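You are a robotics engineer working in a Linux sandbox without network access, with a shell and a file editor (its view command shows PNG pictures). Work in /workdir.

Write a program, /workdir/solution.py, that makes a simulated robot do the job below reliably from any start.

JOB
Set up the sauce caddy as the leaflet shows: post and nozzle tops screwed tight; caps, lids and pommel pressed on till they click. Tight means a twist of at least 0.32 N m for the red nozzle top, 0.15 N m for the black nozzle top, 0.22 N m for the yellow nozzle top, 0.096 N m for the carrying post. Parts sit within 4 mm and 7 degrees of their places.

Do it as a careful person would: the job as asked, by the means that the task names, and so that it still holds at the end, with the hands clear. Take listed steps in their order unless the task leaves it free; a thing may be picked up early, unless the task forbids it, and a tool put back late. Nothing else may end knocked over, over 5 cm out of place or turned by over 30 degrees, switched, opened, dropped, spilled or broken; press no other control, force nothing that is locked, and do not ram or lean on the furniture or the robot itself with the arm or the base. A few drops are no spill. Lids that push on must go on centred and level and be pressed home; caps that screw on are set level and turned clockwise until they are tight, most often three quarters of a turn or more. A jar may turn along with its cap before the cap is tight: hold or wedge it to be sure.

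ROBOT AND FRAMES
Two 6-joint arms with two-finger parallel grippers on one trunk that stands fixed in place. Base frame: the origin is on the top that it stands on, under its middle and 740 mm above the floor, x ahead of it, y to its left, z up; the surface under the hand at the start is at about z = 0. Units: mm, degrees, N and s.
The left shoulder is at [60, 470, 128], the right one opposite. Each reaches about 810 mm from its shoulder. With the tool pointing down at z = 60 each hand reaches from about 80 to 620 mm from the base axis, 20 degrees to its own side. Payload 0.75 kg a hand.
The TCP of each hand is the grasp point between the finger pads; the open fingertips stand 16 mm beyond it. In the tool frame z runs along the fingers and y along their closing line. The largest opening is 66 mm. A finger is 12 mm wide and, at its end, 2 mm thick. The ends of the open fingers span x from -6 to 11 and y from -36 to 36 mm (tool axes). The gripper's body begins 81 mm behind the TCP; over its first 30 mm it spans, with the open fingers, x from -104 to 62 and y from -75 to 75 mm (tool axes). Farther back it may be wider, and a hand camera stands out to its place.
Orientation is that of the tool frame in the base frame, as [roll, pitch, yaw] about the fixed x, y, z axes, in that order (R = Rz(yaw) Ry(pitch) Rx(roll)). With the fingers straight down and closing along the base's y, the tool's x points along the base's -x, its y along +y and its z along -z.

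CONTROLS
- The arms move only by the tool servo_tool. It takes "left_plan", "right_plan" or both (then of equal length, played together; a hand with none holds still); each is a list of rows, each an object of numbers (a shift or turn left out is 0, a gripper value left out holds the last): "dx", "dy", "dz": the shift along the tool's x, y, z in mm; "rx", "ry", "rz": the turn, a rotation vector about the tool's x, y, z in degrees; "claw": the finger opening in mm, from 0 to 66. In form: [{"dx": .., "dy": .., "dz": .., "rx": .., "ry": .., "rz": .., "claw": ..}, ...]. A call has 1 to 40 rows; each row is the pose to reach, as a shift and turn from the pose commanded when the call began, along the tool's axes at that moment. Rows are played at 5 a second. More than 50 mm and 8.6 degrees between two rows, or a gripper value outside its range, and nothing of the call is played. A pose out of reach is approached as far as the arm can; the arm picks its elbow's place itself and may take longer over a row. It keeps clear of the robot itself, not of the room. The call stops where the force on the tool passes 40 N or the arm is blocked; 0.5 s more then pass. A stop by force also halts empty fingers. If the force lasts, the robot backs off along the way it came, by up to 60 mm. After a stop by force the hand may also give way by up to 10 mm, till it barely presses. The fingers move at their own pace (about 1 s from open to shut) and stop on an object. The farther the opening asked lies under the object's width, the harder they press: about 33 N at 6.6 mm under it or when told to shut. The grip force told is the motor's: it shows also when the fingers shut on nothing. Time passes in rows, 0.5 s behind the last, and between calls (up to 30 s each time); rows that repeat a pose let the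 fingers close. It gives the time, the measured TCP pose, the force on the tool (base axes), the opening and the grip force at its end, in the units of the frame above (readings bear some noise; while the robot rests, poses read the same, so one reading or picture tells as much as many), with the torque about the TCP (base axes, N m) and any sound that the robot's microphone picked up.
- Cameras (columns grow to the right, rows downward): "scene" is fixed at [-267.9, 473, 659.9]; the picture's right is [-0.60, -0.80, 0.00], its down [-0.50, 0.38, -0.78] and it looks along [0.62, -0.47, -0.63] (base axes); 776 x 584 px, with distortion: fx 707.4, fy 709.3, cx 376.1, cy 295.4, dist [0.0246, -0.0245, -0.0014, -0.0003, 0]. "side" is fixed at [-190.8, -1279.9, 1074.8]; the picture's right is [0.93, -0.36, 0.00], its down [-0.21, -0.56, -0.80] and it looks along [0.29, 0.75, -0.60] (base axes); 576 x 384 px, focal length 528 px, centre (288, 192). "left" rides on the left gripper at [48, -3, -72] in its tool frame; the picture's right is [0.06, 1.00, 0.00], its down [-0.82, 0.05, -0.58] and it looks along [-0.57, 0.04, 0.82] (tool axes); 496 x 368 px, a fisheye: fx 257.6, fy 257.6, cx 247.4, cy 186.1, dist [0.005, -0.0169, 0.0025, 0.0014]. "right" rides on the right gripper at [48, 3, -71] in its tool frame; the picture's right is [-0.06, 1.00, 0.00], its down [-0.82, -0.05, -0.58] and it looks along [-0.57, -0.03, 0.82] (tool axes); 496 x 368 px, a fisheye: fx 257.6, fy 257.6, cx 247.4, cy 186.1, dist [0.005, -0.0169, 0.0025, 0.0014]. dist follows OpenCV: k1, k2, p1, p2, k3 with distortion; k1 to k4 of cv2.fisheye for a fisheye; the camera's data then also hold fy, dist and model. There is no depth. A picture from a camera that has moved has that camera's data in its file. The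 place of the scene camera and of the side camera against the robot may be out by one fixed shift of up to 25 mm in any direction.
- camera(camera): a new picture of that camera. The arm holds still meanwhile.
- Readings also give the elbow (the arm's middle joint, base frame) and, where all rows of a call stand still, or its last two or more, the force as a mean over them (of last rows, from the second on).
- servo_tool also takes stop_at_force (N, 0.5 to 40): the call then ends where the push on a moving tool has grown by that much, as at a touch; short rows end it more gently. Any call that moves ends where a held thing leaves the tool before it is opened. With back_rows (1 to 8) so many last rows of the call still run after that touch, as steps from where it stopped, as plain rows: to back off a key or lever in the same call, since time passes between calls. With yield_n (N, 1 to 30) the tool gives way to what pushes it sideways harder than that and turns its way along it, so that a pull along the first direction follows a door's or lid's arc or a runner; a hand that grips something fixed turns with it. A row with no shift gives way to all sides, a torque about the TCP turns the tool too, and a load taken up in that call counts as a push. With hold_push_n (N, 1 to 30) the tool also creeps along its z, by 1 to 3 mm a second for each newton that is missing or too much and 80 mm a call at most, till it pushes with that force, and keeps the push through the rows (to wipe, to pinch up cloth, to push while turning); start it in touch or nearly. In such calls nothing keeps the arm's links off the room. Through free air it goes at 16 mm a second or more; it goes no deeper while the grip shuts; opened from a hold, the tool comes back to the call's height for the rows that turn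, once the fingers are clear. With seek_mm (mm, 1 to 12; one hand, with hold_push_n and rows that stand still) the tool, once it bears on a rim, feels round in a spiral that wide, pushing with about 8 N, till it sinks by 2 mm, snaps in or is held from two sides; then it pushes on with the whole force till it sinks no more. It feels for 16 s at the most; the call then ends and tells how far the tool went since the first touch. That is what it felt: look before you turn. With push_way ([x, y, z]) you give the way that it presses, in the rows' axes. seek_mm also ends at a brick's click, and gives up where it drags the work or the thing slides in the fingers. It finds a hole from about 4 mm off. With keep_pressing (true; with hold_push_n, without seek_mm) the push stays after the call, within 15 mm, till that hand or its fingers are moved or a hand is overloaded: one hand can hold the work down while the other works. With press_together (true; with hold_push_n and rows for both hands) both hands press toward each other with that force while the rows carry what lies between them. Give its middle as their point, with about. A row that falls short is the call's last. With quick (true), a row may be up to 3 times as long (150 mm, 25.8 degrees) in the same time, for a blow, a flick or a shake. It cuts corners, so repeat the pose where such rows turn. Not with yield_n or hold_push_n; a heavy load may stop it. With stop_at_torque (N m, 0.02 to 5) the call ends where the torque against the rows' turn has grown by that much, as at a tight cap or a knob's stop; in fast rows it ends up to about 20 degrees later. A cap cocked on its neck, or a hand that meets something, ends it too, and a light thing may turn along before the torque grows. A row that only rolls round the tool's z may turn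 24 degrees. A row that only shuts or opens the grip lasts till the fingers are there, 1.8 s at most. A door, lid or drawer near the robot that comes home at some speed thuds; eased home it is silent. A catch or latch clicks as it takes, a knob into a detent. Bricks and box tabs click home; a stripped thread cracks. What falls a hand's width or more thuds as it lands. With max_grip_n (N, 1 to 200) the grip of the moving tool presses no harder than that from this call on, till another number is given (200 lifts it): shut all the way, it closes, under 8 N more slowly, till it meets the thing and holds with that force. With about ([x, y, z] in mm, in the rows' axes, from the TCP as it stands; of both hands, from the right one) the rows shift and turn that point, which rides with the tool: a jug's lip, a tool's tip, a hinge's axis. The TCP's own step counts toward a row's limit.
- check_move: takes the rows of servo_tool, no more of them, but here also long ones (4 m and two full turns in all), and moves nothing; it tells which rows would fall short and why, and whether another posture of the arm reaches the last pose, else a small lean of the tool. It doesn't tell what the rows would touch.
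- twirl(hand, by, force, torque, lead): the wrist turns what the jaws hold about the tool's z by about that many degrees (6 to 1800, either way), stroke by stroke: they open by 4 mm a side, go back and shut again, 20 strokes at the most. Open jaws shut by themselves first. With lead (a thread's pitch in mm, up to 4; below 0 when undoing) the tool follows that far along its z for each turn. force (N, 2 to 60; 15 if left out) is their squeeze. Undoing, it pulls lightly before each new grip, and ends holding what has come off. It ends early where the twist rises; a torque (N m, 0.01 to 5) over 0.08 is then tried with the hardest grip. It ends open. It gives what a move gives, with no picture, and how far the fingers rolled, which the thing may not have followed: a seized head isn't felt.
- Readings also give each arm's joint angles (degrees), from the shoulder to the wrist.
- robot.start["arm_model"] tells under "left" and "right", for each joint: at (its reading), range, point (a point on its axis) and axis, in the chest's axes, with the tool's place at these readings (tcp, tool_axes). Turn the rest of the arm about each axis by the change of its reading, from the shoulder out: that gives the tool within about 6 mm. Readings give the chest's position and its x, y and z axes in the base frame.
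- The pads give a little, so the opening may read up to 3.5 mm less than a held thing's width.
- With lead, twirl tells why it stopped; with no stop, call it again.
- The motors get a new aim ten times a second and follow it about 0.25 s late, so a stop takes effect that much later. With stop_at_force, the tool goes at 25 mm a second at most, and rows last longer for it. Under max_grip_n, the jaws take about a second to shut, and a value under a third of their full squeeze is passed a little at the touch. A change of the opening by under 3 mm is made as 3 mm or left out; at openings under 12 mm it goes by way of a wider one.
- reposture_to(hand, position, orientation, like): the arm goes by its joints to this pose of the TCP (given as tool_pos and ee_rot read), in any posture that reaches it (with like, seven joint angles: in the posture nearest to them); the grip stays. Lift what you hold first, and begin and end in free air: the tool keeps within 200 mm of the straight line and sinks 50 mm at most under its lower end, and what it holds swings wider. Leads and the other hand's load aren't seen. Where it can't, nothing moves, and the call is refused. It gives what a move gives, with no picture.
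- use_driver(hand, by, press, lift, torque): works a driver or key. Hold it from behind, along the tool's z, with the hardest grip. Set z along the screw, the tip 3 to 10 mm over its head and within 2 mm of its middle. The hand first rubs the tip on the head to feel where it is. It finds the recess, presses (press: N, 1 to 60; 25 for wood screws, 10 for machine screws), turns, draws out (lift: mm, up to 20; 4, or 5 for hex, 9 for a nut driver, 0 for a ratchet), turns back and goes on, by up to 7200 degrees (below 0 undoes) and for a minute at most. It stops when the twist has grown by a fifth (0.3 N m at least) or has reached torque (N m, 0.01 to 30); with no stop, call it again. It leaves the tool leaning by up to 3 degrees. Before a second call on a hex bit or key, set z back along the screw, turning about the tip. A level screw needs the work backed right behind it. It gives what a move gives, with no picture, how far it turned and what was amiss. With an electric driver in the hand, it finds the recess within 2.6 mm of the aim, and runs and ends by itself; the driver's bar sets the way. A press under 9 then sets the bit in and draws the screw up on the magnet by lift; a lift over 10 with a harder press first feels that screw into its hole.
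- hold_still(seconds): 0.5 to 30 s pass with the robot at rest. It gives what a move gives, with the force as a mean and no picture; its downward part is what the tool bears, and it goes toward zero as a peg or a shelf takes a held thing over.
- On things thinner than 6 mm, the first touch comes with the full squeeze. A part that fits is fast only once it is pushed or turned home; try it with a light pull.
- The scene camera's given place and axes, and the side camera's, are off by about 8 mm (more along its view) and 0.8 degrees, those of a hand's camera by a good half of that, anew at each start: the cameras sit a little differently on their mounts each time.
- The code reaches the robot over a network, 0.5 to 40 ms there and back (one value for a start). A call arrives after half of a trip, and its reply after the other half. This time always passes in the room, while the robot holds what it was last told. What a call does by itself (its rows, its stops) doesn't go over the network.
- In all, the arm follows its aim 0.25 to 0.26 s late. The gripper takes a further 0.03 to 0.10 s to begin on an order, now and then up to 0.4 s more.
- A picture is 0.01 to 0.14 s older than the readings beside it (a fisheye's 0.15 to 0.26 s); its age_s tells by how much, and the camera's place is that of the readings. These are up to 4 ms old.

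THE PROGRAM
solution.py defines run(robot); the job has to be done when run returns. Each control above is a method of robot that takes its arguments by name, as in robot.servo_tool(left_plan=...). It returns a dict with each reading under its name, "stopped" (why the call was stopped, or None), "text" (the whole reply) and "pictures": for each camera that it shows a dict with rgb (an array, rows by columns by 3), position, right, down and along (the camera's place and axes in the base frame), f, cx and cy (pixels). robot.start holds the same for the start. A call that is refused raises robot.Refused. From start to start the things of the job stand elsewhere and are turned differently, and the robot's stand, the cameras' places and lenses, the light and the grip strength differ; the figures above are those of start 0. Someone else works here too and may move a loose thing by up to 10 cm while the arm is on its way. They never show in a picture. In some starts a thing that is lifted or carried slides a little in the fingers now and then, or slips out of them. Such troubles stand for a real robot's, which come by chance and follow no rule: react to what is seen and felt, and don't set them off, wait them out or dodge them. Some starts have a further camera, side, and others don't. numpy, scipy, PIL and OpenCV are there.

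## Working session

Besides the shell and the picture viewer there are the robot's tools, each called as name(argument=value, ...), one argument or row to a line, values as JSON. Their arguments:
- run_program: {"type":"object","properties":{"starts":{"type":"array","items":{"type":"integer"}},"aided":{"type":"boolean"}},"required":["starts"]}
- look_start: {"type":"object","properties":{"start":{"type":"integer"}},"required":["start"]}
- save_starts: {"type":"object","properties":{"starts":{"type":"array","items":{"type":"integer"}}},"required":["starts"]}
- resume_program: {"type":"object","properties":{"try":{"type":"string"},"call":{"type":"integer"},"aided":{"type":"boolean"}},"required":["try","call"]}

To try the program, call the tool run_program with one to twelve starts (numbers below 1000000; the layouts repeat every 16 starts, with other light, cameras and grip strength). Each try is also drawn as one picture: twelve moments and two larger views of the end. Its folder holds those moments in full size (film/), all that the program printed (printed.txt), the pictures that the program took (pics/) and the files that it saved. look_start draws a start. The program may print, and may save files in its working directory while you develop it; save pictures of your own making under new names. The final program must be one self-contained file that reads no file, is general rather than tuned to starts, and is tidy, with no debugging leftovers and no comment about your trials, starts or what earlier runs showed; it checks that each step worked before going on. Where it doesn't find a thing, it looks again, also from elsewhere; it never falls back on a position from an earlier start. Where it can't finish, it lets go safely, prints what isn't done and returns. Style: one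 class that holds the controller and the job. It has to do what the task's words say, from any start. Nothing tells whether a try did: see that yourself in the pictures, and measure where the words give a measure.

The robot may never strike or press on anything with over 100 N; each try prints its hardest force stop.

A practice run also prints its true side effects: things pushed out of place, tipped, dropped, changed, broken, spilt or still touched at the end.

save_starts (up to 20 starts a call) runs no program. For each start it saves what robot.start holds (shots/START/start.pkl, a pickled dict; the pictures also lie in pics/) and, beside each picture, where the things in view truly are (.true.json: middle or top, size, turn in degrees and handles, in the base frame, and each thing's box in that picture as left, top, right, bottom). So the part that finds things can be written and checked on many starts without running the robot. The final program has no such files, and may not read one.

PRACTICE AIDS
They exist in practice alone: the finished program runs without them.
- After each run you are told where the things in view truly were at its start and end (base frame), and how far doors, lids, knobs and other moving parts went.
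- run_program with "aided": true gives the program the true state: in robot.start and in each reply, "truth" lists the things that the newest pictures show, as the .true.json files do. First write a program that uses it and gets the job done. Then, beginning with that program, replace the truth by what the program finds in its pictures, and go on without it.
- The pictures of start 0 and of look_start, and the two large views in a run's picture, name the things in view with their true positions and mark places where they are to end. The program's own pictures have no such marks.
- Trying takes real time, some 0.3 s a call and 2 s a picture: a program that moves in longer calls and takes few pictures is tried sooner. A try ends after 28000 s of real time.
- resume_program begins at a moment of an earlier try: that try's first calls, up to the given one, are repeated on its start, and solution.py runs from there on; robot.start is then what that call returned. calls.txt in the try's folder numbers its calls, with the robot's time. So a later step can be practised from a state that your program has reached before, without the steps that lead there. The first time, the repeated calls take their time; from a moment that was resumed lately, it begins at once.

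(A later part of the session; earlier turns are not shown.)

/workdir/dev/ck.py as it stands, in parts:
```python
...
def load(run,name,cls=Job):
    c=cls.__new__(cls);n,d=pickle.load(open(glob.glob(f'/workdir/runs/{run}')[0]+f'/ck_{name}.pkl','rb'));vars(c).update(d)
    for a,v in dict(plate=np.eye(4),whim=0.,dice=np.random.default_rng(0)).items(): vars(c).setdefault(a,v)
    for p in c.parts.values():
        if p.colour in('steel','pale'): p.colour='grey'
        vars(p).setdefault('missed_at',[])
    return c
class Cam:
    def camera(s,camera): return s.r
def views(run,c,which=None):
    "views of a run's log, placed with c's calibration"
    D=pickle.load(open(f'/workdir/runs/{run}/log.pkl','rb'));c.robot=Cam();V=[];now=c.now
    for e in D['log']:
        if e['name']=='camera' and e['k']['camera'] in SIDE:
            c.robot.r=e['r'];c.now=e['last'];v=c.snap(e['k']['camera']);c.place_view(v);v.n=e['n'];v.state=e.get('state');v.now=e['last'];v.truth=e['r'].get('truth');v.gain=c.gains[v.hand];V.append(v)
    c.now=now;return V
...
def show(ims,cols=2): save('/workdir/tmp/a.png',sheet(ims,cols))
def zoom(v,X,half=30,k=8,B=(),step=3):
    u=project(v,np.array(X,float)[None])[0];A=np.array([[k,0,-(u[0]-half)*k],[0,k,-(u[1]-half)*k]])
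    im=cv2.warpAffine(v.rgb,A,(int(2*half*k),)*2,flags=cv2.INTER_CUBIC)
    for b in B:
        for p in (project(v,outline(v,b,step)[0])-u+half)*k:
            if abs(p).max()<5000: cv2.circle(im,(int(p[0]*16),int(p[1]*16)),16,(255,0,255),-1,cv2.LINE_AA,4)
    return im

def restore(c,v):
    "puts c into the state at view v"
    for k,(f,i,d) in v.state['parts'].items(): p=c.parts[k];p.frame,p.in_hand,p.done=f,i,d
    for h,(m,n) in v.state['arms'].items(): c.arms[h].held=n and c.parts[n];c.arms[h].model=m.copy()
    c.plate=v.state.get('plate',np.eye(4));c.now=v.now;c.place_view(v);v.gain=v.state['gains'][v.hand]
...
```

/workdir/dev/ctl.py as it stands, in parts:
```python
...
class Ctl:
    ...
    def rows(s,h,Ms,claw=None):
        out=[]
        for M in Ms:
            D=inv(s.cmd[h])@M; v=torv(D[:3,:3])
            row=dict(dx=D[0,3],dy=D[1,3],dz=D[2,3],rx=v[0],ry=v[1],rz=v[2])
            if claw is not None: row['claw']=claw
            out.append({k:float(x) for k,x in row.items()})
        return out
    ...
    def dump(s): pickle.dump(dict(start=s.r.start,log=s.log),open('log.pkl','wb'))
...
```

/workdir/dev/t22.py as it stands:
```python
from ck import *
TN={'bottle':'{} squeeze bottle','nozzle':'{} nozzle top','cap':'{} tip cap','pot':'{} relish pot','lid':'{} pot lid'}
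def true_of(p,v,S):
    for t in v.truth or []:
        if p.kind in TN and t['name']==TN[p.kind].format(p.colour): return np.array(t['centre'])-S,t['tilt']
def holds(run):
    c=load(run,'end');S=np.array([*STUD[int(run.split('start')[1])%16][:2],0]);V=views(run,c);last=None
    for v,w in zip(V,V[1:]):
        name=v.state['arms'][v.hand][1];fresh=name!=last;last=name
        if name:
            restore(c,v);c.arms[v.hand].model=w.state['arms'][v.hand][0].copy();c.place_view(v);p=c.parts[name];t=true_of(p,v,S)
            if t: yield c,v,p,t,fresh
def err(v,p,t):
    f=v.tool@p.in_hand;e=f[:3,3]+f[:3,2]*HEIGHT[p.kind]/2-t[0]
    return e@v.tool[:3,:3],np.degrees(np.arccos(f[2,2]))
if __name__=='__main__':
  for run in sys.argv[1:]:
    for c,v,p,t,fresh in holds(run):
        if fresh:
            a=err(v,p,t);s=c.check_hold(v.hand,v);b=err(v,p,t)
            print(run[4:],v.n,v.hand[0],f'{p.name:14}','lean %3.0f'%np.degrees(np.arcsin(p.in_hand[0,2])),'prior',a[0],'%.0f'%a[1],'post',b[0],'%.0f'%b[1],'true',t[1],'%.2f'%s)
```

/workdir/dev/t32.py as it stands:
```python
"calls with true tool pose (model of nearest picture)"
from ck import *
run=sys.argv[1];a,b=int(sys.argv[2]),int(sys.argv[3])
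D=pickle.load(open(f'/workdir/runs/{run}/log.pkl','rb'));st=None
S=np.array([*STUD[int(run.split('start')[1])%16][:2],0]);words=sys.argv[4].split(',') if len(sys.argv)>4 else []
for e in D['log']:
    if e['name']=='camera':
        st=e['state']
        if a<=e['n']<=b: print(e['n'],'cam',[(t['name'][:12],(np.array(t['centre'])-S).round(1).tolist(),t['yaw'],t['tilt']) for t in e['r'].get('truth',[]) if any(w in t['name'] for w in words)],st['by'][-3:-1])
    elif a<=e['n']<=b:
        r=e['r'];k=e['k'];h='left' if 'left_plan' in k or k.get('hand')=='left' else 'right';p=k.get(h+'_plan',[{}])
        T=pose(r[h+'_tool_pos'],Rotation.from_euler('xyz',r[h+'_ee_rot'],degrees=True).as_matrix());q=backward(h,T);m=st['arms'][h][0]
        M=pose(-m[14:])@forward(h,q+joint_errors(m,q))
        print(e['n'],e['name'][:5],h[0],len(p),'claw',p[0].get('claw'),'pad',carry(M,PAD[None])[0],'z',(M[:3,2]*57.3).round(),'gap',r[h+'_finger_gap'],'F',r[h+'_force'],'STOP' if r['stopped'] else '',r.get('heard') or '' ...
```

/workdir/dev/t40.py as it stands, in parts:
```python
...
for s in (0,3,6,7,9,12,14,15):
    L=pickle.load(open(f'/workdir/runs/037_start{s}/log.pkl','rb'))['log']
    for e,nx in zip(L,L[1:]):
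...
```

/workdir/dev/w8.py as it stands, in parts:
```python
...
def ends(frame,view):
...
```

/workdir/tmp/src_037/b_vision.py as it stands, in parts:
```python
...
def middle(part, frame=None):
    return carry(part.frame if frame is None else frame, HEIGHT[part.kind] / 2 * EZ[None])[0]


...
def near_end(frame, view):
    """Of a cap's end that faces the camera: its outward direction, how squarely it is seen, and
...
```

```bash
cd /workdir/dev; python t32.py 037_start12 258 325 "yellow sq" | cut -c1-170
```

```text
258 servo l 33 claw None pad [-15.4 209.5 261.1] z [  7.  -3. -57.] gap 38.4 F [-5.0, 6.7, -4.6]  
259 servo l 23 claw None pad [ 74.7  10.6 170.1] z [ 20. -12. -53.] gap 38.4 F [-7.6, 14.3, -5.4]  
260 cam [('yellow squee', [50.0, -40.0, 72.0], -156.0, 0)] ['size_up', 'look']
261 servo l 2 claw None pad [ 43.8 -40.4 150.7] z [ 20. -11. -53.] gap 38.4 F [-8.7, 17.8, -5.1]  
262 servo l 1 claw None pad [ 52.4 -35.6 139.6] z [ 20. -11. -53.] gap 38.4 F [11.4, -20.5, 2.6]  
263 servo l 1 claw None pad [ 48.3 -38.7 141.8] z [ 20. -12. -52.] gap 38.4 F [10.8, -21.2, 2.9]  
264 servo l 1 claw None pad [ 47.6 -39.1 143.9] z [ 20. -12. -53.] gap 38.4 F [-8.9, 16.8, -4.3]  
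265 servo l 1 claw None pad [ 50.2 -37.6 141.3] z [ 20. -11. -53.] gap 38.4 F [8.7, -17.4, 2.3]  
266 servo l 1 claw None pad [ 49.5 -37.9 140.5] z [ 20. -12. -52.] gap 38.4 F [11.4, -21.3, 2.9]  
267 servo l 1 claw None pad [ 46.2 -37.7 142.6] z [ 20. -11. -53.] gap 38.4 F [-6.7, 15.5, -5.0]  
268 servo l 1 claw None pad [ 47.4 -38.5 143.1] z [ 20. -12. -52.] gap 38.4 F [1.4, -2.2, 4.5]  
269 servo l 4 claw None pad [ 50.1 -40.7 136.5] z [ 21. -12. -52.] gap 38.4 F [6.4, -13.3, 11.5]  
270 servo l 3 claw None pad [ 49.3 -37.4 146.1] z [ 20. -12. -52.] gap 38.4 F [-7.7, 14.3, -3.8]  
271 servo l 1 claw None pad [ 49.7 -37.7 144.6] z [ 20. -12. -52.] gap 38.4 F [0.6, -2.8, 5.0]  
272 servo l 1 claw None pad [ 47.6 -37.2 139.6] z [ 20. -12. -53.] gap 38.4 F [10.1, -20.7, 2.6]  
273 servo l 1 claw None pad [ 48.5 -37.  144.8] z [ 20. -11. -52.] gap 38.4 F [-8.3, 16.5, -5.0]  
274 servo l 1 claw None pad [ 48.8 -39.6 144.3] z [ 20. -12. -52.] gap 38.4 F [-2.0, 4.4, 2.3]  
275 servo l 1 claw None pad [ 47.5 -36.9 137.1] z [ 20. -11. -53.] gap 38.4 F [-6.7, 12.4, -1.1]  
276 servo l 1 claw None pad [ 47.2 -38.9 141. ] z [ 20. -12. -53.] gap 38.4 F [10.5, -21.1, 2.8]  
277 servo l 1 claw None pad [ 47.6 -39.4 142.1] z [ 20. -12. -52.] gap 38.4 F [11.0, -22.3, 3.0]  
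278 servo l 4 claw None pad [ 49.9 -39.7 136.4] z [ 21. -12. -52.] gap 38.4 F [5.9, -12.8, 11.7]  
279 servo l 3 claw None pad [ 48.1 -37.5 146.1] z [ 20. -11. -52.] gap 38.4 F [-7.1, 12.3, -4.9]  
280 servo l 1 claw None pad [ 47.8 -38.6 144.6] z [ 20. -12. -52.] gap 38.4 F [9.9, -18.8, 2.8]  
281 servo l 1 claw None pad [ 48.7 -37.8 140.8] z [ 20. -11. -53.] gap 38.4 F [10.7, -21.8, 1.8]  
282 servo l 4 claw None pad [ 49.2 -38.7 136.7] z [ 20. -12. -52.] gap 38.4 F [9.5, -18.0, 5.6]  
283 servo l 3 claw None pad [ 48.5 -38.  150. ] z [ 20. -12. -52.] gap 38.4 F [-8.3, 14.9, -4.8]  
284 servo l 3 claw None pad [ 73.6  16.1 167.7] z [ 20. -11. -53.] gap 38.4 F [10.9, -17.1, 3.5]  
285 cam [('yellow squee', [50.0, -40.0, 72.0], -156.0, 0)] ['size_up', 'look']
286 servo l 2 claw None pad [ 44.4 -39.7 149.9] z [ 20. -11. -53.] gap 38.4 F [-8.1, 16.6, -4.9]  
287 servo l 1 claw None pad [ 51.6 -36.8 141.2] z [ 20. -11. -53.] gap 38.4 F [10.5, -20.6, 2.6]  
288 servo l 1 claw None pad [ 46.1 -39.2 140.9] z [ 20. -11. -53.] gap 38.4 F [9.9, -20.6, 2.4]  
289 servo l 1 claw None pad [ 48.6 -37.7 140.5] z [ 20. -12. -53.] gap 38.4 F [10.5, -19.3, 2.4]  
290 servo l 1 claw None pad [ 48.8 -35.8 141. ] z [ 20. -11. -53.] gap 38.4 F [5.2, -10.9, -3.1]  
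291 servo l 1 claw None pad [ 48.3 -38.4 144.3] z [ 20. -12. -52.] gap 38.4 F [10.5, -21.2, 3.8]  
292 servo l 1 claw None pad [ 46.7 -37.9 143.5] z [ 20. -12. -52.] gap 38.4 F [-4.5, 10.8, -1.1]  
293 servo l 1 claw None pad [ 46.9 -37.8 141.6] z [ 20. -11. -53.] gap 38.4 F [-8.0, 16.6, -4.0]  
294 servo l 4 claw None pad [ 49.2 -38.3 135. ] z [ 20. -12. -52.] gap 38.4 F [6.5, -14.2, 3.0]  
295 servo l 3 claw None pad [ 48.2 -37.1 147.3] z [ 20. -11. -53.] gap 38.4 F [0.5, -0.4, -6.3]  
296 servo l 1 claw None pad [ 49.1 -38.7 147.4] z [ 20. -12. -52.] gap 38.4 F [7.3, -13.4, 3.8]  
297 servo l 1 claw None pad [ 48.4 -37.1 138.2] z [ 20. -11. -53.] gap 38.4 F [9.9, -17.9, 2.8]  
298 servo l 1 claw None pad [ 47.8 -36.4 139.5] z [ 20. -11. -53.] gap 38.4 F [1.8, -4.2, -4.9]  
299 servo l 1 claw None pad [ 48.2 -37.4 140.8] z [ 20. -12. -52.] gap 38.4 F [8.9, -18.8, 2.2]  
300 servo l 4 claw None pad [ 48.9 -39.3 136.8] z [ 20. -12. -52.] gap 38.4 F [3.0, -5.7, 8.4]  
301 servo l 3 claw None pad [ 46.1 -36.6 148.1] z [ 20. -11. -53.] gap 38.4 F [1.2, -2.5, -6.4]  
302 servo l 1 claw None pad [ 46.9 -36.6 138.4] z [ 20. -11. -53.] gap 38.4 F [3.0, -6.7, 3.0]  
303 servo l 1 claw None pad [ 48.3 -37.3 146.2] z [ 20. -12. -52.] gap 38.4 F [-8.8, 15.0, -4.3]  
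304 servo l 1 claw None pad [ 48.2 -37.3 140.8] z [ 20. -12. -52.] gap 38.4 F [2.8, -4.6, 3.2]  
305 servo l 4 claw None pad [ 50.  -40.1 136.6] z [ 20. -12. -52.] gap 38.4 F [4.5, -9.6, 9.3]  
306 servo l 3 claw None pad [ 47.8 -37.5 151.2] z [ 20. -12. -52.] gap 38.4 F [0.1, -0.8, -5.8]  
307 servo l 3 claw None pad [ 76.5  13.2 168.9] z [ 20. -11. -53.] gap 38.4 F [10.9, -17.6, 3.6]  
308 cam [('yellow squee', [50.0, -40.0, 72.0], -156.0, 0)] ['size_up', 'look']
309 servo l 2 claw None pad [ 42.3 -40.6 150.1] z [ 20. -12. -53.] gap 38.4 F [-8.1, 16.4, -6.0]  
310 servo l 1 claw None pad [ 52.7 -35.2 139.3] z [ 20. -11. -53.] gap 38.4 F [10.5, -20.2, 2.6]  
311 servo l 1 claw None pad [ 47.6 -37.1 143.6] z [ 20. -12. -53.] gap 38.4 F [7.4, -14.7, 0.8]  
312 servo l 4 claw None pad [ 50.5 -41.3 136.7] z [ 21. -12. -52.] gap 38.4 F [6.2, -12.7, 11.2]  
313 servo l 3 claw None pad [ 47.6 -37.4 147.1] z [ 20. -11. -52.] gap 38.4 F [2.5, -2.3, -6.2]  
314 servo l 1 claw None pad [ 47.4 -38.1 141.6] z [ 20. -12. -52.] gap 38.4 F [-1.7, 3.2, 1.6]  
315 servo l 4 claw None pad [ 50.5 -40.9 136.2] z [ 21. -12. -52.] gap 38.4 F [6.4, -13.4, 10.8]  
316 servo l 3 claw None pad [ 48.  -38.3 151.4] z [ 20. -12. -52.] gap 38.4 F [-8.2, 16.7, -4.9]  
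317 servo l 1 claw None pad [ 48.  -37.6 141.2] z [ 20. -11. -53.] gap 38.4 F [2.3, -3.0, 4.7]  
318 servo l 4 claw None pad [ 49.  -40.6 136.9] z [ 20. -12. -52.] gap 38.4 F [5.5, -11.0, 12.0]  
319 servo l 3 claw None pad [ 48.6 -38.6 148.2] z [ 20. -12. -52.] gap 38.4 F [-6.9, 14.0, -5.4]  
320 servo l 3 claw None pad [ 76.7  10.1 171.4] z [ 20. -11. -53.] gap 38.4 F [10.4, -15.7, 2.7]  
321 cam [('yellow squee', [51.0, -40.0, 72.0], -156.0, 0)] ['size_up', 'look']
322 servo l 2 claw None pad [ 44.4 -40.8 150.2] z [ 20. -12. -53.] gap 38.4 F [-8.8, 17.2, -4.7]  
323 servo l 1 claw None pad [ 51.  -36.9 139.6] z [ 20. -11. -53.] gap 38.4 F [11.1, -21.7, 2.9]  
324 servo l 1 claw None pad [ 47.2 -37.3 143.2] z [ 20. -12. -53.] gap 38.4 F [9.5, -18.6, 1.3]  
325 servo l 1 claw None pad [ 48.5 -37.  142.9] z [ 20. -12. -52.] gap 38.4 F [-8.1, 16.5, -3.8]  
```

```bash
cd /workdir; for k in lid; do for s in 0 3 7 9 12 14 15; do awk -v k="$k" -v s=$s '/^>mount/{on=($0 ~ k); if(on) printf "\n%s %s %s:", s,$2,$3} on&&/>take/{match($0,/hand=./);printf " %s", substr($0,RSTART+5,1)} on&&/check_hold/{match($0,/<.*>/); x=substr($0,RSTART,RLENGTH); gsub(/ +/," ",x); printf " hold%s", x} on&&/entered/{n=split($0,a,/[][]/); x=a[4]; gsub(/ +/," ",x); printf " E[%s]", x} on&&/press [0-9]/{n=split($0,a,/[][]/); m=split(a[2],b," "); printf " p%s:%s", $2, b[3]}' runs/037_start$s/out.txt; done; done | cut -c1-520
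```

```text
0 green lid: r hold<[ 0.1 -0.2 15.6] z[ 0.1 -0. -57.3]> E[0.7 0.1 3.2] p6:0.6 p11:0.6 p16:-0.5
0 orange lid: r hold<[-2.6 -0.1 16.8] z[ 12.1 0. -56. ]> E[-0.2 -0.3 5. ] p6:2.4 p11:1. p16:-0.1
0 blue lid: r hold<[ 1.2 -0.2 16.8] z[-11.8 0. -56.1]> E[ 0.5 -0. 4. ] p6:2.1 p11:1.8 p16:1.
3 green lid: r hold<[-0.9 0.6 17. ] z[ 12.1 -0. -56. ]> E[-0.2 0.4 7. ] E[1. 0.2 7. ] E[1. 0.5 7.2] hold<[-0.9 0.6 17. ] z[ 12.1 -0. -56. ]> E[1.3 1.3 7.3] E[1.3 0.3 6.9] E[0.6 0.8 7.1] hold<[-0.9 0.7 17. ] z[ 12.1 -0. -56. ]> E[1.1 1.1 6.9] E[1. 1. 7.] E[0.8 0.2 7.1] hold<[-0.9 0.7 17. ] z[ 12.1 -0. -56. ]> E[0.6 0.4 7.1] E[ 0.2 -0.2 7.2] E[ 2.1 -0.1 7. ] hold<[-1. 0.6 17.1] z[ 12. -0. -56.]>
3 green lid: r hold<[-0.8 0.5 19.1] z[ 12.1 -0. -56. ]> E[1.5 0.1 6.3] p6:6.3 p11:6.2 p16:5.6 p21:-2.5
3 orange lid: r hold<[-0.5 0.6 16.6] z[ 12. 0. -56.]> E[1.1 1.3 7.6] E[-0.2 0.6 7.1] E[-0. -0.5 3.2] p6:1.2 p11:-0.1 p16:-0.8
3 blue lid: r hold<[ 7.2 0.5 16.4] z[-12.1 0. -56. ]> E[-0.2 -0.6 3.6] p6:1.9 p11:0.7 p16:-0.5
7 green lid: r hold<[-4.5 -0.1 15.9] z[ 23.3 -0. -52.3]> E[1.4 1.7 8. ] E[-1.1 -0.8 2. ] p6:1. p11:-0.6
7 orange lid: r hold<[-2.4 -0.3 15. ] z[ 11.7 0. -56.1]> E[-1. -0.1 5.1] p6:3.2 p11:1.3 p16:-0.1
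7 blue lid: r hold<[ 2.6 -0.4 15.8] z[-12.2 0. -56. ]> E[-1. -0.2 2.7] p6:2.5 p11:2. p16:1.2
9 green lid: r hold<[-3.1 -0.3 15.3] z[ 23.5 -0. -52.3]> E[-0.2 -0.2 6.3] p6:1.3 p11:0.2 p16:-0.4
9 orange lid: r hold<[-0.7 -0.3 16.3] z[ 12.1 0. -56. ]> E[-0.1 0.3 1.2] p6:1.1 p11:-0.1
9 blue lid: r hold<[ 1.1 -0.5 17.1] z[-12. 0. -56.]> E[3.3 1.4 8.8] E[3. 1.9 8.8] E[2.4 1.4 8.9] hold<[ 1.5 -0.3 16.1] z[-12. 0. -56.]> E[-0.1 -0.2 4.4] p6:3.4 p11:2.4 p16:1.9 p21:1.7
12 green lid: r hold<[-3.9 0.3 16.3] z[ 23.6 0. -52.2]> E[ 0.6 -2.3 2.9] p6:0.6 p11:0.3 p16:-0.3
12 orange lid: r hold<[ 1.2 0.4 15.2] z[ -0.2 0. -57.3]> E[1.4 0. 8.3] E[-0.2 1. 8.2] E[-1.2 -0.7 2.5] p6:0.9 p11:0.4 p16:-0.6
12 blue lid: r hold<[ 5.6 0.5 15.9] z[-12.4 0. -56. ]> E[0.3 0.6 7.1] E[0.3 3. 7.1] E[0.3 0.2 4.5] p6:4.2 p11:0.9 p16:-0.2
14 green lid: r hold<[-2.9 0.9 16.3] z[ 23.5 -0. -52.3]> E[-0.1 1.1 9.1] E[0.4 2.3 8.8] E[-0.7 -0.4 8.6] hold<[-2.8 0.9 16.1] z[ 23.5 -0. -52.3]> E[0.5 2. 8.8] E[0.5 1.8 8.5] E[0.5 2.3 8.4] hold<[-2.8 0.9 15.7] z[ 23.5 -0. -52.3]> E[-0.3 1.7 8.4] E[0.2 1.9 8.4] E[-0.5 1.3 7.9] hold<[-2.8 0.9 15.6] z[ 23.5 -0. -52.3]> E[0.5 0.6 8.4] E[1.1 1.1 8.4] E[0.3 1.3 7.9] hold<[-2.8 0.9 15.5] z[ 23.5 -0. -52.3]>
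14 green lid: l hold<[ 2.4 0.8 16.7] z[-11.9 -0. -56.1]> E[-0.8 -0.3 3.8] p6:2.4 p11:1.9 p16:1.6
14 orange lid: r hold<[ 1.4 0.8 16.3] z[-12.3 -0. -56. ]> E[0.8 1.4 9.1] E[1.2 2.3 9.8] E[0.8 0.9 9.4] hold<[ 1.1 0.8 17. ] z[-12.3 -0. -56. ]> E[0.3 0. 3.1] p6:2.1 p11:0.8 p16:0.
14 blue lid: r hold<[ 1.8 0.7 18. ] z[-11.8 0. -56.1]> E[-0.4 -0.6 5.1] p6:3. p11:1.9 p16:1.
15 green lid: r hold<[ 1.5 -0.2 17.1] z[-12. 0. -56.]> E[0.4 0.7 6.6] E[0.7 1.5 3.1] p6:1.8 p11:1.3 p16:0.4
15 orange lid: r hold<[-3. -0.3 15. ] z[ 11.6 0. -56.1]> E[1.8 0.3 7.2] E[-0.8 -0.3 4.1] p6:3.3 p11:1.3 p16:0.4
15 blue lid: r hold<[ 1.7 -0.3 16.8] z[-12.1 0. -56. ]> E[ 0.5 -0. 5.3] p6:2.3 p11:1.8 p16:1.1
```

```bash
cd /workdir; for k in "nozzle" " cap" "pommel" " pot" "bottle" "post"; do for s in 0 3 6 7 9 12 14 15; do awk -v k="$k" -v s=$s '/^>mount/{on=($0 ~ k); if(on&&0) printf "\n%s %s %s:", s,$2,$3} on&&/entered/{n=split($0,a,/[][]/); m=split(a[4],b," "); printf " %s", b[3]}' runs/037_start$s/out.txt | cut -c1-150; printf " |"; done; echo " <- $k"; done
```

```text
 5.8 11.7 11.8 11.6 11.5 11.5 11.6 11.4 11.7 11.5 11.4 11.6 11.5 12. 12. 11.9 11.7 12. 11.8 12. 11.8 11.9 11.8 12.1 11.7 12.1 12.2 12. 11.9 12. 12. 12
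 | 5.3 11.7 11.6 11.6 4.8 5.3
 | 8.5 8.6 5.7 11.7 12.1 11.7 11.3 11.6 11.9 11.6 4.9
 | 11.1 11. 5.4 6.7 6.5
 | 4.6 8.8 6.3 11.4 11.8 7.1
 | 11.8 11.7 12. 10.3 12.1 11.9 12.1 11.6 12.3 11.5 11.5 11.4 5.8 9.9 13.3 11.3 6.8 6.2
 | 12.4 12.1 12.4 12.4 12.4 12.4 8.3 5.5 6.8
 | 12.8 12.4 12.7 12.1 11.8 11.8 6.1 11.6 6.6 12.2 12.3 12.1 11. 11.1 6.4
 | <- nozzle
 9.1 7.2 7.5
 | 7.2 5.4 6.1
 | | 5.5 6.5 7.7
 | 4.5 4.5 7.2
 | 5.8 4.5 6.5
 | 5.5 6.9 6.4
 | 10.3 6.4 8.4 7.8
 | <-  cap
 4.6
 | 7.8
 | | 5.8
 | 7.4
 | 7.7
 | 7.1
 | 5.5
 | <- pommel
 6.9 6.6 6.2
 | 9.8 7.7 6. 7.3
 | | 9.2 6.5 6. 5.7
 | 5.1 6.8 6.5
 | 7.6 7.6 5.8
 | 4.5 12.7 12.7 9.1 12.2 13. 13.8 12. 4.9 8.8
 | 4.1 5.6 13.3 11.7 6.4
 | <-  pot
 21.2 20.2 20.6
 | 22.1 18.4 19.3
 | 21.6 22.2 20.
 | 18.1 20.5 20.6
 | 19.2 18.5 19.5
 | 22.4 21.5 21.2
 | 21. 20. 21.
 | 28. 26.3 27. 20.1 24.1 21.6 18.7
 | <- bottle
 3.
 | 1.4
 | 3.1
 | 1.8
 | 3.4
 | 3.2
 | 5.
 | 1.2
 | <- post
```

```bash
cd /workdir; for s in 0 3 7 9 12 14 15; do awk -v k="spoon" -v s=$s '/^>mount/{on=($0 ~ k); if(on) printf "\n%s %s:", s,$2} on&&/>take/{match($0,/cost=[0-9.]*/);printf " %s", substr($0,RSTART+5,RLENGTH-5); match($0,/hand=./);printf " %s", substr($0,RSTART+5,1); match($0,/z\[[^]]*\]/);x=substr($0,RSTART,RLENGTH); gsub(/ +/," ",x); printf " %s", x} on&&/check_hold/{match($0,/<.*>/); x=substr($0,RSTART,RLENGTH); gsub(/ +/," ",x); printf " hold%s", x} on&&/entered/{n=split($0,a,/[][]/); x=a[4]; gsub(/ +/," ",x); printf " E[%s]", x} on&&/ down /{n=split($0,a,/[][]/); printf " D[%s]", a[2]}' runs/037_start$s/out.txt; done | cut -c1-420 | grep take -v | awk 'NF>3'
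```

```text
0 first: 5.31 r z[ -6. 22.5 -52.3] hold<[20.8 -0.3 61.2] z[-21.3 0.1 -53.2]> E[ 0.5 1.7 20.6] D[-0.3  0.9  1. ]
0 second: 8.61 r z[ -8.7 32.5 -46.4] hold<[35.3 -0. 55.4] z[-33.9 0.3 -46.2]> E[ 2.6 6.5 30.3] E[-0.8 1.3 23. ] D[-0.2  0.1  0.9]
0 third: 11.86 r z[ -8.7 32.5 -46.4] hold<[39.3 -0.1 51.7] z[-37.7 0.2 -43.2]> E[-0.5 6.9 30.9] E[-0.3 -0.1 22.6] D[ 0.6 -0.1  0.9]
3 first: 5.30 r z[ -6. 22.5 -52.3] hold<[21.3 -0. 57.3] z[-23.2 0.1 -52.4]> E[-0.2 0.3 20.3] D[ 0.5  0.4 -0.5]
3 second: 8.67 r z[ -8.7 32.5 -46.4] hold<[38.1 0.9 48.9] z[-38.1 -0.2 -42.8]> E[ 0.5 3. 30.4] E[ 2.7 3.9 30. ] E[ 0.1 -0.8 19.8] D[0.3 0.2 0.3]
3 third: 14.49 r z[ -8.7 32.5 -46.4] hold<[40.9 0.2 53.6] z[-38. 0.2 -42.9]> E[ 0.2 2.8 30.3] E[ 1.4 4.3 30.3] E[ 1.9 -0.4 20. ] D[-0.2 -0.4  0.3]
7 first: 5.38 r z[ -6. 22.5 -52.3] hold<[23.7 -0.3 58.9] z[-23.4 0.1 -52.3]> E[ 0.1 0.8 19.6] D[-0.2  0.5  0.2]
7 second: 8.55 r z[ -8.7 32.5 -46.4] hold<[31.6 0.1 54.1] z[-33.5 -0.1 -46.5]> E[-0.7 -0.1 20.7] D[0.3 0.5 0.2]
7 third: 13.80 r z[ -8.7 32.5 -46.4] hold<[34.6 -0.7 50.6] z[-37.7 0.2 -43.1]> E[ 2.7 3.9 29.3] E[-0.5 4.4 29.1] E[ 0.9 4.3 28.5] hold<[34.6 -0.7 50.6] z[-37.7 0.2 -43.1]> E[ 0.6 0.2 21. ] D[ 0.4 -0.7 -0.3]
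9 first: 5.53 r z[ 11.7 20.2 -52.3] hold<[22.5 -0.5 60. ] z[-23. 0.3 -52.5]> E[-0.6 -0.1 19.9] D[0.8 0.9 1.3]
9 second: 10.99 r z[ 0. 33.7 -46.4] hold<[31.4 -0.6 54.1] z[-32.1 0.3 -47.4]> E[ 0.4 0.7 19.8] D[0.6 1.1 0.4]
9 third: 9.07 l z[ 0. 0. -57.3] hold<[-0.1 0. 63.7] z[ -0. -0. -57.3]> 8.33 r z[-11.6 20. -52.4] hold<[23.1 -0. 60.7] z[-23.1 0. -52.5]> E[ 0.6 1.1 29.6] E[ 1.9 1.3 29.5] E[ 2.4 2.1 29.3] hold<[23.1 -0. 60.7] z[-23.1 0. -52.5]> E[ 0.7 1.5 29.3] E[ 1.3 2.9 29.2] E[ 1.3 1.3 29.2] hold<[23.1 -0. 60.7] z[-23.1 0. -52.5]> E[ 1. 2. 29.2] E[ 1.6 2.5 29.1] E[ 1.5 1.9 29.2] hold<[23.1 -0. 60.7] z[-23.1 0. -52.5]> E[ 1.3 2.5 2
12 first: 5.63 r z[ 11.7 20.2 -52.3] hold<[18.9 0.1 67.8] z[-20.9 -0.1 -53.4]> E[ 0.3 -0.3 22. ] D[ 6.9 11.9 19.4]
12 second: 13.98 l z[ 0. -11.9 -56. ] hold<[11.4 1. 64.1] z[-10.5 -0.3 -56.3]> 8.31 r z[-11.6 20.2 -52.4]
12 third: 10.60 l z[ 0. 0. -57.3] hold<[ 3.4 -0.1 67.5] z[ -1.9 0.1 -57.3]> 7.14 r z[ 20.2 11.7 -52.3]
14 first: 6.01 r z[ 11.7 20.2 -52.3] hold<[25.7 1. 61.5] z[-27.6 -0.3 -50.2]> E[-1. 0.1 21.4] D[-0.1  1.   1.9]
14 second: 11.79 r z[ -8.7 32.5 -46.4] hold<[37.6 1.1 52.6] z[-37.4 -0.6 -43.4]> E[ 0.3 6.1 31.6] E[-1.1 -0.3 19.5] D[-0.2  0.9  1.6]
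14 third: 9.55 l z[ 0. 0. -57.3] hold<[-2.1 0.4 74.2] z[ 1.8 -0.2 -57.3]> 8.26 r z[-11.7 20.2 -52.3]
15 first: 5.32 r z[ 11.7 20.2 -52.3] hold<[24.4 0.6 60.5] z[-22.4 -0.3 -52.8]> E[-0.3 2.1 22.3] D[-0.   0.9  1.3]
15 second: 9.26 r z[ -8.7 32.5 -46.4] hold<[32.1 -0.1 54.3] z[-33.7 0.1 -46.3]> E[ 0.5 1.7 20.3] D[-0.6  0.8  1.4]
15 third: 18.66 r z[ -8.7 32.5 -46.4] hold<[37.3 -0.3 53.1] z[-37.5 0.1 -43.4]> E[ 0.4 -0.8 20.7] D[-0.2  0.9  0.8]
```

```bash
cd /workdir; grep -nE "yellow cap" runs/037_start14/out.txt | cut -c1-200 | head -24; echo; grep -nE "black cap" runs/037_start14/out.txt | cut -c1-200 | head -30; cd dev; python t32.py 037_start14 26 75 "tip" | grep cam | cut -c1-260
```

```text
9:   yellow cap <[ 59.7 175.9  16. ] z[33.5 46.5 -0. ]>
22:  refit yellow cap -> True 0.82 <[ 61.4 177.4  16. ] z[35.6 44.9 -0. ]> [30]
23:inspect yellow cap -> None <[ 61.4 177.4  16. ] z[35.6 44.9 -0. ]> [30]
24:righting yellow cap -> {cost=30.28 hand=left grip=<[-10.2  -0.    6.8] z[56.   0.  11.9]> gap=36.00 goal=<[-160.   140.9    7. ] z[-40.5  40.5  -0. ]>}  [30]
25:>take yellow cap {cost=30.28 hand=left grip=<[-10.2  -0.    6.8] z[56.   0.  11.9]> gap=36.00 goal=<[-160.   140.9    7. ] z[-40.5  40.5  -0. ]>} [30] t=52.2
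26:  refit yellow cap -> True 0.82 <[ 59.6 177.5  16. ] z[36.7 44.  -0. ]> [33]
27:  refit yellow cap -> True 0.81 <[ 59.8 177.7  15.9] z[35.5 45.  -0. ]> [36]
28:take yellow cap -> True  [38]
30:  refit yellow cap -> True 0.84 <[-161.7  143.6    7. ] z[-40.6  40.4  -0. ]> [44]
32:inspect yellow cap -> None <[-161.7  143.6    7. ] z[-40.6  40.4  -0. ]> [44]
33:righting yellow cap -> {cost=10.52 hand=left grip=<[-8.1  0.  16.2] z[ 45.8  -0.  -34.5]> gap=36.00 goal=<[-166.4 -135.5    1.2] z[-2.6 -9.6 56.4]>}  [44]
34:>take yellow cap {cost=10.52 hand=left grip=<[-8.1  0.  16.2] z[ 45.8  -0.  -34.5]> gap=36.00 goal=<[-166.4 -135.5    1.2] z[-2.6 -9.6 56.4]>} [44] t=75.5
35:  refit yellow cap -> True 0.82 <[-162.2  146.2    7. ] z[-40.5  40.5  -0. ]> [46]
36:  refit yellow cap -> True 0.73 <[-162.1  146.4    7. ] z[-40.5  40.5  -0. ]> [49]
37:take yellow cap -> True  [51]
39:  refit yellow cap -> True 0.90 <[-168.2 -137.6    0. ] z[ 0.  -0.  57.3]> [57]
41:inspect yellow cap -> None <[-168.2 -137.6    0. ] z[ 0.  -0.  57.3]> [57]
70:inspect yellow cap -> None <[-168.2 -137.6    0. ] z[ 0.  -0.  57.3]> [135]
94:inspect yellow cap -> None <[-168.2 -137.6    0. ] z[ 0.  -0.  57.3]> [168]
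110:inspect yellow cap -> None <[-168.2 -137.6    0. ] z[ 0.  -0.  57.3]> [184]
189:>mount yellow cap [436] t=679.0
190:  inspect yellow cap -> None <[-168.2 -137.6    0. ] z[ 0.  -0.  57.3]> [436]
191:  >take yellow cap {cost=3.59 hand=right grip=<[ 0.5  0.  21. ] z[  0.   -0.  -57.3]> gap=36.00 goal=<[ 50.3 -38.6 147. ] z[ 0.  -0.  57.3]>} [436] t=679.0
192:    refit yellow cap -> False 0.93 <[-167.4 -133.3   18. ] z[ -0.    0.  -57.3]> [439]

10:   black cap <[ 48.6 447.    0. ] z[ 0.   0.  57.3]>
42:  !refit black cap Trouble('the black cap is not where it was') [59]
43:!inspect black cap Trouble('the black cap is not where it was') [59]
44:black cap: the black cap is not where it was
45:>recover black cap [59] t=106.2
47:  find black cap -> None <[112.7 426.1   7. ] z[57.3 -0.3  0. ]> [61]
48:recover black cap -> None  [61]
49:  refit black cap -> True 0.81 <[109.8 425.7   7. ] z[57.2 -2.9 -0. ]> [63]
50:inspect black cap -> None <[109.8 425.7   7. ] z[57.2 -2.9 -0. ]> [63]
51:righting black cap -> {cost=40.12 hand=left grip=<[-12.   -0.    6.1] z[54.5  0.  17.8]> gap=23 goal=<[-169.6  158.1    7. ] z[ 28.6 -49.6  -0. ]>}  [63]
71:inspect black cap -> None <[109.8 425.7   7. ] z[57.2 -2.9 -0. ]> [135]
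72:righting black cap -> {cost=41.70 hand=left grip=<[-9.8 -0.   5.7] z[52.3  0.  23.3]> gap=36.00 goal=<[-169.5  158.     7. ] z[ 28.6 -49.6  -0. ]>}  [135]
95:inspect black cap -> None <[109.8 425.7   7. ] z[57.2 -2.9 -0. ]> [168]
96:righting black cap -> {cost=41.62 hand=left grip=<[-9.8 -0.   5.7] z[52.3  0.  23.3]> gap=36.00 goal=<[-184.6  142.3    7. ] z[28.6 49.6 -0. ]>}  [168]
111:inspect black cap -> None <[109.8 425.7   7. ] z[57.2 -2.9 -0. ]> [184]
112:righting black cap -> {cost=26.43 hand=left grip=<[-9.7 -0.  17.4] z[ 45.8   0.  -34.5]> gap=23 goal=<[-149.8  -73.6    1.2] z[-2.6 -9.6 56.4]>}  [184]
113:>take black cap {cost=26.43 hand=left grip=<[-9.7 -0.  17.4] z[ 45.8   0.  -34.5]> gap=23 goal=<[-149.8  -73.6    1.2] z[-2.6 -9.6 56.4]>} [184] t=317.6
114:  refit black cap -> True 0.85 <[112.5 425.4   7. ] z[57.3 -2.2 -0. ]> [186]
115:  refit black cap -> True 0.65 <[112.3 425.7   7. ] z[57.3 -0.9 -0. ]> [189]
116:take black cap -> True  [191]
118:  refit black cap -> True 0.96 <[-150.4  -75.4    0. ] z[ 0.  -0.  57.3]> [197]
120:inspect black cap -> None <[-150.4  -75.4    0. ] z[ 0.  -0.  57.3]> [197]
249:>mount black cap [514] t=809.6
250:  inspect black cap -> None <[-150.4  -75.4    0. ] z[ 0.  -0.  57.3]> [514]
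251:  >take black cap {cost=4.21 hand=left grip=<[ 0.5  0.1 21. ] z[  0.   -0.  -57.3]> gap=36.00 goal=<[ 48.7  40.8 147. ] z[ 0.   0.  57.3]>} [514] t=809.6
252:    refit black cap -> True 0.94 <[-150.4  -75.1    0. ] z[ 0.   0.  57.3]> [517]
253:    refit black cap -> True 0.70 <[-151.   -75.4    0.1] z[ 0.   0.  57.3]> [521]
254:  take black cap -> True  [526]
262:  sight black cap -> 0.69 <[ 48.5  40.3 147. ] z[ 0.   0.  57.3]> [540]
264:mount black cap -> None  [540]
27 cam [('red tip cap', [-84.0, 221.0, 16.0], 105.0, 90), ('black tip ca', [49.0, 448.0, 7.0], -121.0, 90), ('yellow tip c', [64.0, 184.0, 16.0], 53.0, 90)] ['look_from', 'look']
30 cam [('red tip cap', [-84.0, 221.0, 16.0], 105.0, 90), ('black tip ca', [49.0, 448.0, 7.0], -121.0, 90), ('yellow tip c', [64.0, 184.0, 16.0], 53.0, 90)] ['look_from', 'look']
33 cam [('red tip cap', [-84.0, 221.0, 16.0], 105.0, 90), ('black tip ca', [49.0, 448.0, 7.0], -121.0, 90), ('yellow tip c', [64.0, 184.0, 16.0], 53.0, 90)] ['take', 'look']
36 cam [('red tip cap', [-84.0, 221.0, 16.0], -168.0, 90), ('black tip ca', [49.0, 448.0, 7.0], -121.0, 90), ('yellow tip c', [64.0, 184.0, 16.0], 139.0, 90)] ['take', 'look']
40 cam [('red tip cap', [-86.0, 221.0, 16.0], -167.0, 90), ('black tip ca', [49.0, 448.0, 7.0], -121.0, 90), ('yellow tip c', [-169.0, 150.0, 31.0], -137.0, 89)] ['set_down', 'look']
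44 cam [('red tip cap', [-86.0, 221.0, 16.0], -167.0, 90), ('black tip ca', [49.0, 448.0, 7.0], -121.0, 90), ('yellow tip c', [-168.0, 152.0, 7.0], -135.0, 90)] ['set_down', 'look']
46 cam [('red tip cap', [-86.0, 221.0, 16.0], -167.0, 90), ('black tip ca', [49.0, 448.0, 7.0], -121.0, 90), ('yellow tip c', [-168.0, 152.0, 7.0], -135.0, 90)] ['take', 'look']
49 cam [('red tip cap', [-86.0, 221.0, 16.0], -167.0, 90), ('black tip ca', [49.0, 448.0, 7.0], -121.0, 90), ('yellow tip c', [-168.0, 152.0, 7.0], -135.0, 90)] ['take', 'look']
53 cam [('red tip cap', [-86.0, 221.0, 16.0], -167.0, 90), ('black tip ca', [49.0, 448.0, 7.0], -121.0, 90), ('yellow tip c', [-170.0, -139.0, 33.0], 56.0, 170)] ['set_down', 'look']
57 cam [('red tip cap', [-86.0, 221.0, 16.0], -167.0, 90), ('black tip ca', [49.0, 448.0, 7.0], -121.0, 90), ('yellow tip c', [-167.0, -135.0, 9.0], 56.0, 180)] ['set_down', 'look']
59 cam [('red tip cap', [-86.0, 221.0, 16.0], -167.0, 90), ('black tip ca', [109.0, 428.0, 7.0], -91.0, 90), ('yellow tip c', [-167.0, -135.0, 9.0], 56.0, 180)] ['look_from', 'look']
61 cam [('red tip cap', [-86.0, 221.0, 16.0], -167.0, 90), ('black tip ca', [121.0, 425.0, 7.0], -91.0, 90), ('yellow tip c', [-167.0, -135.0, 9.0], 56.0, 180)] ['look_from', 'look']
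63 cam [('red tip cap', [-86.0, 221.0, 16.0], -167.0, 90), ('black tip ca', [121.0, 425.0, 7.0], -91.0, 90), ('yellow tip c', [-167.0, -135.0, 9.0], 56.0, 180)] ['look_from', 'look']
65 cam [('red tip cap', [-86.0, 221.0, 16.0], -167.0, 90), ('black tip ca', [121.0, 425.0, 7.0], -91.0, 90), ('yellow tip c', [-167.0, -135.0, 9.0], 56.0, 180)] ['look_from', 'look']
67 cam [('red tip cap', [-86.0, 221.0, 16.0], -167.0, 90), ('black tip ca', [121.0, 425.0, 7.0], -91.0, 90), ('yellow tip c', [-167.0, -135.0, 9.0], 56.0, 180)] ['look_from', 'look']
70 cam [('red tip cap', [-86.0, 221.0, 16.0], -167.0, 90), ('black tip ca', [121.0, 425.0, 7.0], -91.0, 90), ('yellow tip c', [-167.0, -135.0, 9.0], 56.0, 180)] ['look_from', 'look']
72 cam [('red tip cap', [-86.0, 221.0, 16.0], -167.0, 90), ('black tip ca', [121.0, 425.0, 7.0], -91.0, 90), ('yellow tip c', [-167.0, -135.0, 9.0], 56.0, 180)] ['take', 'look']
74 cam [('red tip cap', [-86.0, 221.0, 16.0], -167.0, 90), ('black tip ca', [121.0, 425.0, 7.0], -91.0, 90), ('yellow tip c', [-167.0, -135.0, 9.0], 56.0, 180)] ['take', 'look']
```

```bash
cd /workdir/dev; cat ck.py; cat t24.py; cat t27.py | head -40; cat w2.py | head -40
```

```text
import sys,pickle,glob,time;sys.path[:0]=['/workdir/src']
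from f_steps import *
from u1 import dots,save,sheet,STUD
np.set_printoptions(suppress=True,linewidth=170,precision=1)
def load(run,name,cls=Job):
    c=cls.__new__(cls);n,d=pickle.load(open(glob.glob(f'/workdir/runs/{run}')[0]+f'/ck_{name}.pkl','rb'));vars(c).update(d)
    for a,v in dict(plate=np.eye(4),whim=0.,dice=np.random.default_rng(0)).items(): vars(c).setdefault(a,v)
    for p in c.parts.values():
        if p.colour in('steel','pale'): p.colour='grey'
        vars(p).setdefault('missed_at',[])
    return c
class Cam:
    def camera(s,camera): return s.r
def views(run,c,which=None):
    "views of a run's log, placed with c's calibration"
    D=pickle.load(open(f'/workdir/runs/{run}/log.pkl','rb'));c.robot=Cam();V=[];now=c.now
    for e in D['log']:
        if e['name']=='camera' and e['k']['camera'] in SIDE:
            c.robot.r=e['r'];c.now=e['last'];v=c.snap(e['k']['camera']);c.place_view(v);v.n=e['n'];v.state=e.get('state');v.now=e['last'];v.truth=e['r'].get('truth');v.gain=c.gains[v.hand];V.append(v)
    c.now=now;return V
def fixt():
    return [lathe((r,top-.01),(r,top))+[x,y,0] for x,y,r,top in FIXTURES]
def draw(v,B,k=1.6,step=5,im=None,col=(255,0,255)):
    return dots(v,np.vstack([outline(v,b,step)[0] for b in B]),k,im,col)
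def show(ims,cols=2): save('/workdir/tmp/a.png',sheet(ims,cols))
def zoom(v,X,half=30,k=8,B=(),step=3):
    u=project(v,np.array(X,float)[None])[0];A=np.array([[k,0,-(u[0]-half)*k],[0,k,-(u[1]-half)*k]])
    im=cv2.warpAffine(v.rgb,A,(int(2*half*k),)*2,flags=cv2.INTER_CUBIC)
    for b in B:
        for p in (project(v,outline(v,b,step)[0])-u+half)*k:
            if abs(p).max()<5000: cv2.circle(im,(int(p[0]*16),int(p[1]*16)),16,(255,0,255),-1,cv2.LINE_AA,4)
    return im

def restore(c,v):
    "puts c into the state at view v"
    for k,(f,i,d) in v.state['parts'].items(): p=c.parts[k];p.frame,p.in_hand,p.done=f,i,d
    for h,(m,n) in v.state['arms'].items(): c.arms[h].held=n and c.parts[n];c.arms[h].model=m.copy()
    c.plate=v.state.get('plate',np.eye(4));c.now=v.now;c.place_view(v);v.gain=v.state['gains'][v.hand]
import e_job; e_job.Job=Job
from ck import *
ims=[]
for a in sys.argv[1:]:
    run,n=a.split(':');D=pickle.load(open(f'/workdir/runs/{run}/log.pkl','rb'));e=[e for e in D['log'] if e['n']==int(n)][0]
    im=cv2.resize(e['r']['pictures'][e['k']['camera']]['rgb'],None,fx=1.6,fy=1.6,interpolation=cv2.INTER_CUBIC);cv2.putText(im,a,(5,20),0,.7,(255,255,255),2);ims.append(im)
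show(ims,2)
from t22 import *
ims=[]
for a in sys.argv[1:]:
    run,n=a.split(':')
    for c,v,p,t,fresh in holds(run):
        if v.n==int(n):
            s=c.check_hold(v.hand,v);f=v.tool@p.in_hand;u=c.usable(v,p)
            w=shaded(v,bodies(p,f),u) if p.colour=='black' else v
            ims.append(zoom(v,middle(p,f),110,3,bodies(p,f),5))
            m=SimpleNamespace(**{**vars(v),'rgb':np.uint8(np.stack([colour_mask(w,p.colour)*200,u*90,u*90],-1))})
            ims.append(zoom(m,middle(p,f),110,3,bodies(p,f),5))
show(ims[::2]+ims[1::2],len(ims)//2)
from ck import *
# python w2.py RUN part n...  overlay state AFTER the look (next snapshot)
run=sys.argv[1];ns=[int(a) for a in sys.argv[2:]];c=load(run,'end');ims=[]
V=views(run,c)
for v,w in zip(V,V[1:]+V[-1:]):
    if v.n in ns:
        restore(c,v)
        B=[TRAY,PLATE]+fixt()+[b for p in c.standing_about() for b in bodies(p)]+c.held_bodies(v)
        k=1.3 if len(ns)>4 else 1.9
        im=draw(v,B,k,7);cv2.putText(im,str(v.n),(5,20),0,.7,(255,255,255),2);ims.append(im)
show(ims,3 if len(ns)>4 else 2)
```

```bash
cd /workdir/dev; cat > t41.py <<'E'
"crops of cap ends in all refit views, with the end test's figures"
from ck import *
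ims=[];rows=[]
for s in eval(sys.argv[1]):
    run=f'037_start{s}';c=load(run,'end');V=views(run,c)
    for v,w in zip(V,V[1:]):
        by=v.state['by']
        if not any(b in by for b in('inspect','take','set_down')): continue
        restore(c,v)
        for name,p in c.parts.items():
            if p.kind!='cap' or p.in_hand is not None: continue
            f0,f1=v.state['parts'][name][0],w.state['parts'][name][0]
            if f0 is None or f1 is None or np.allclose(f0,f1) or f1[2,3]>100 or w.state['parts'][name][1] is not None and 0: continue
            if np.linalg.norm(middle(p,f1)-v.camera[:3,3])>260: continue
            out,sq,light=near_end(f1,v)
            if sq<.5: continue
            d=np.linalg.norm(middle(p,f1)-v.camera[:3,3])
            half=16*257/d;im=zoom(v,middle(p,f1),half,75/half);im=cv2.resize(im,(150,150))
            im=np.uint8(np.clip(im*(2.2 if p.colour=='black' else 1.),0,255))
            for j,t in enumerate((f'{s}:{v.n} d{d:.0f}',f'{light:.2f} q{sq:.2f}')): cv2.putText(im,t,(2,12+133*j),0,.45,(0,255,255),1)
            ims.append(im);rows.append((light,len(ims)-1))
ims=[ims[k] for _,k in sorted(rows)]
print(len(ims));pickle.dump(ims,open('/workdir/tmp/ends.pkl','wb'))
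show(ims[:120],12)
E
time python t41.py "[0,3,6,7,9,12,14,15]"
```

```text
119
real	0m11.579s
user	0m9.797s
sys	0m0.983s
```

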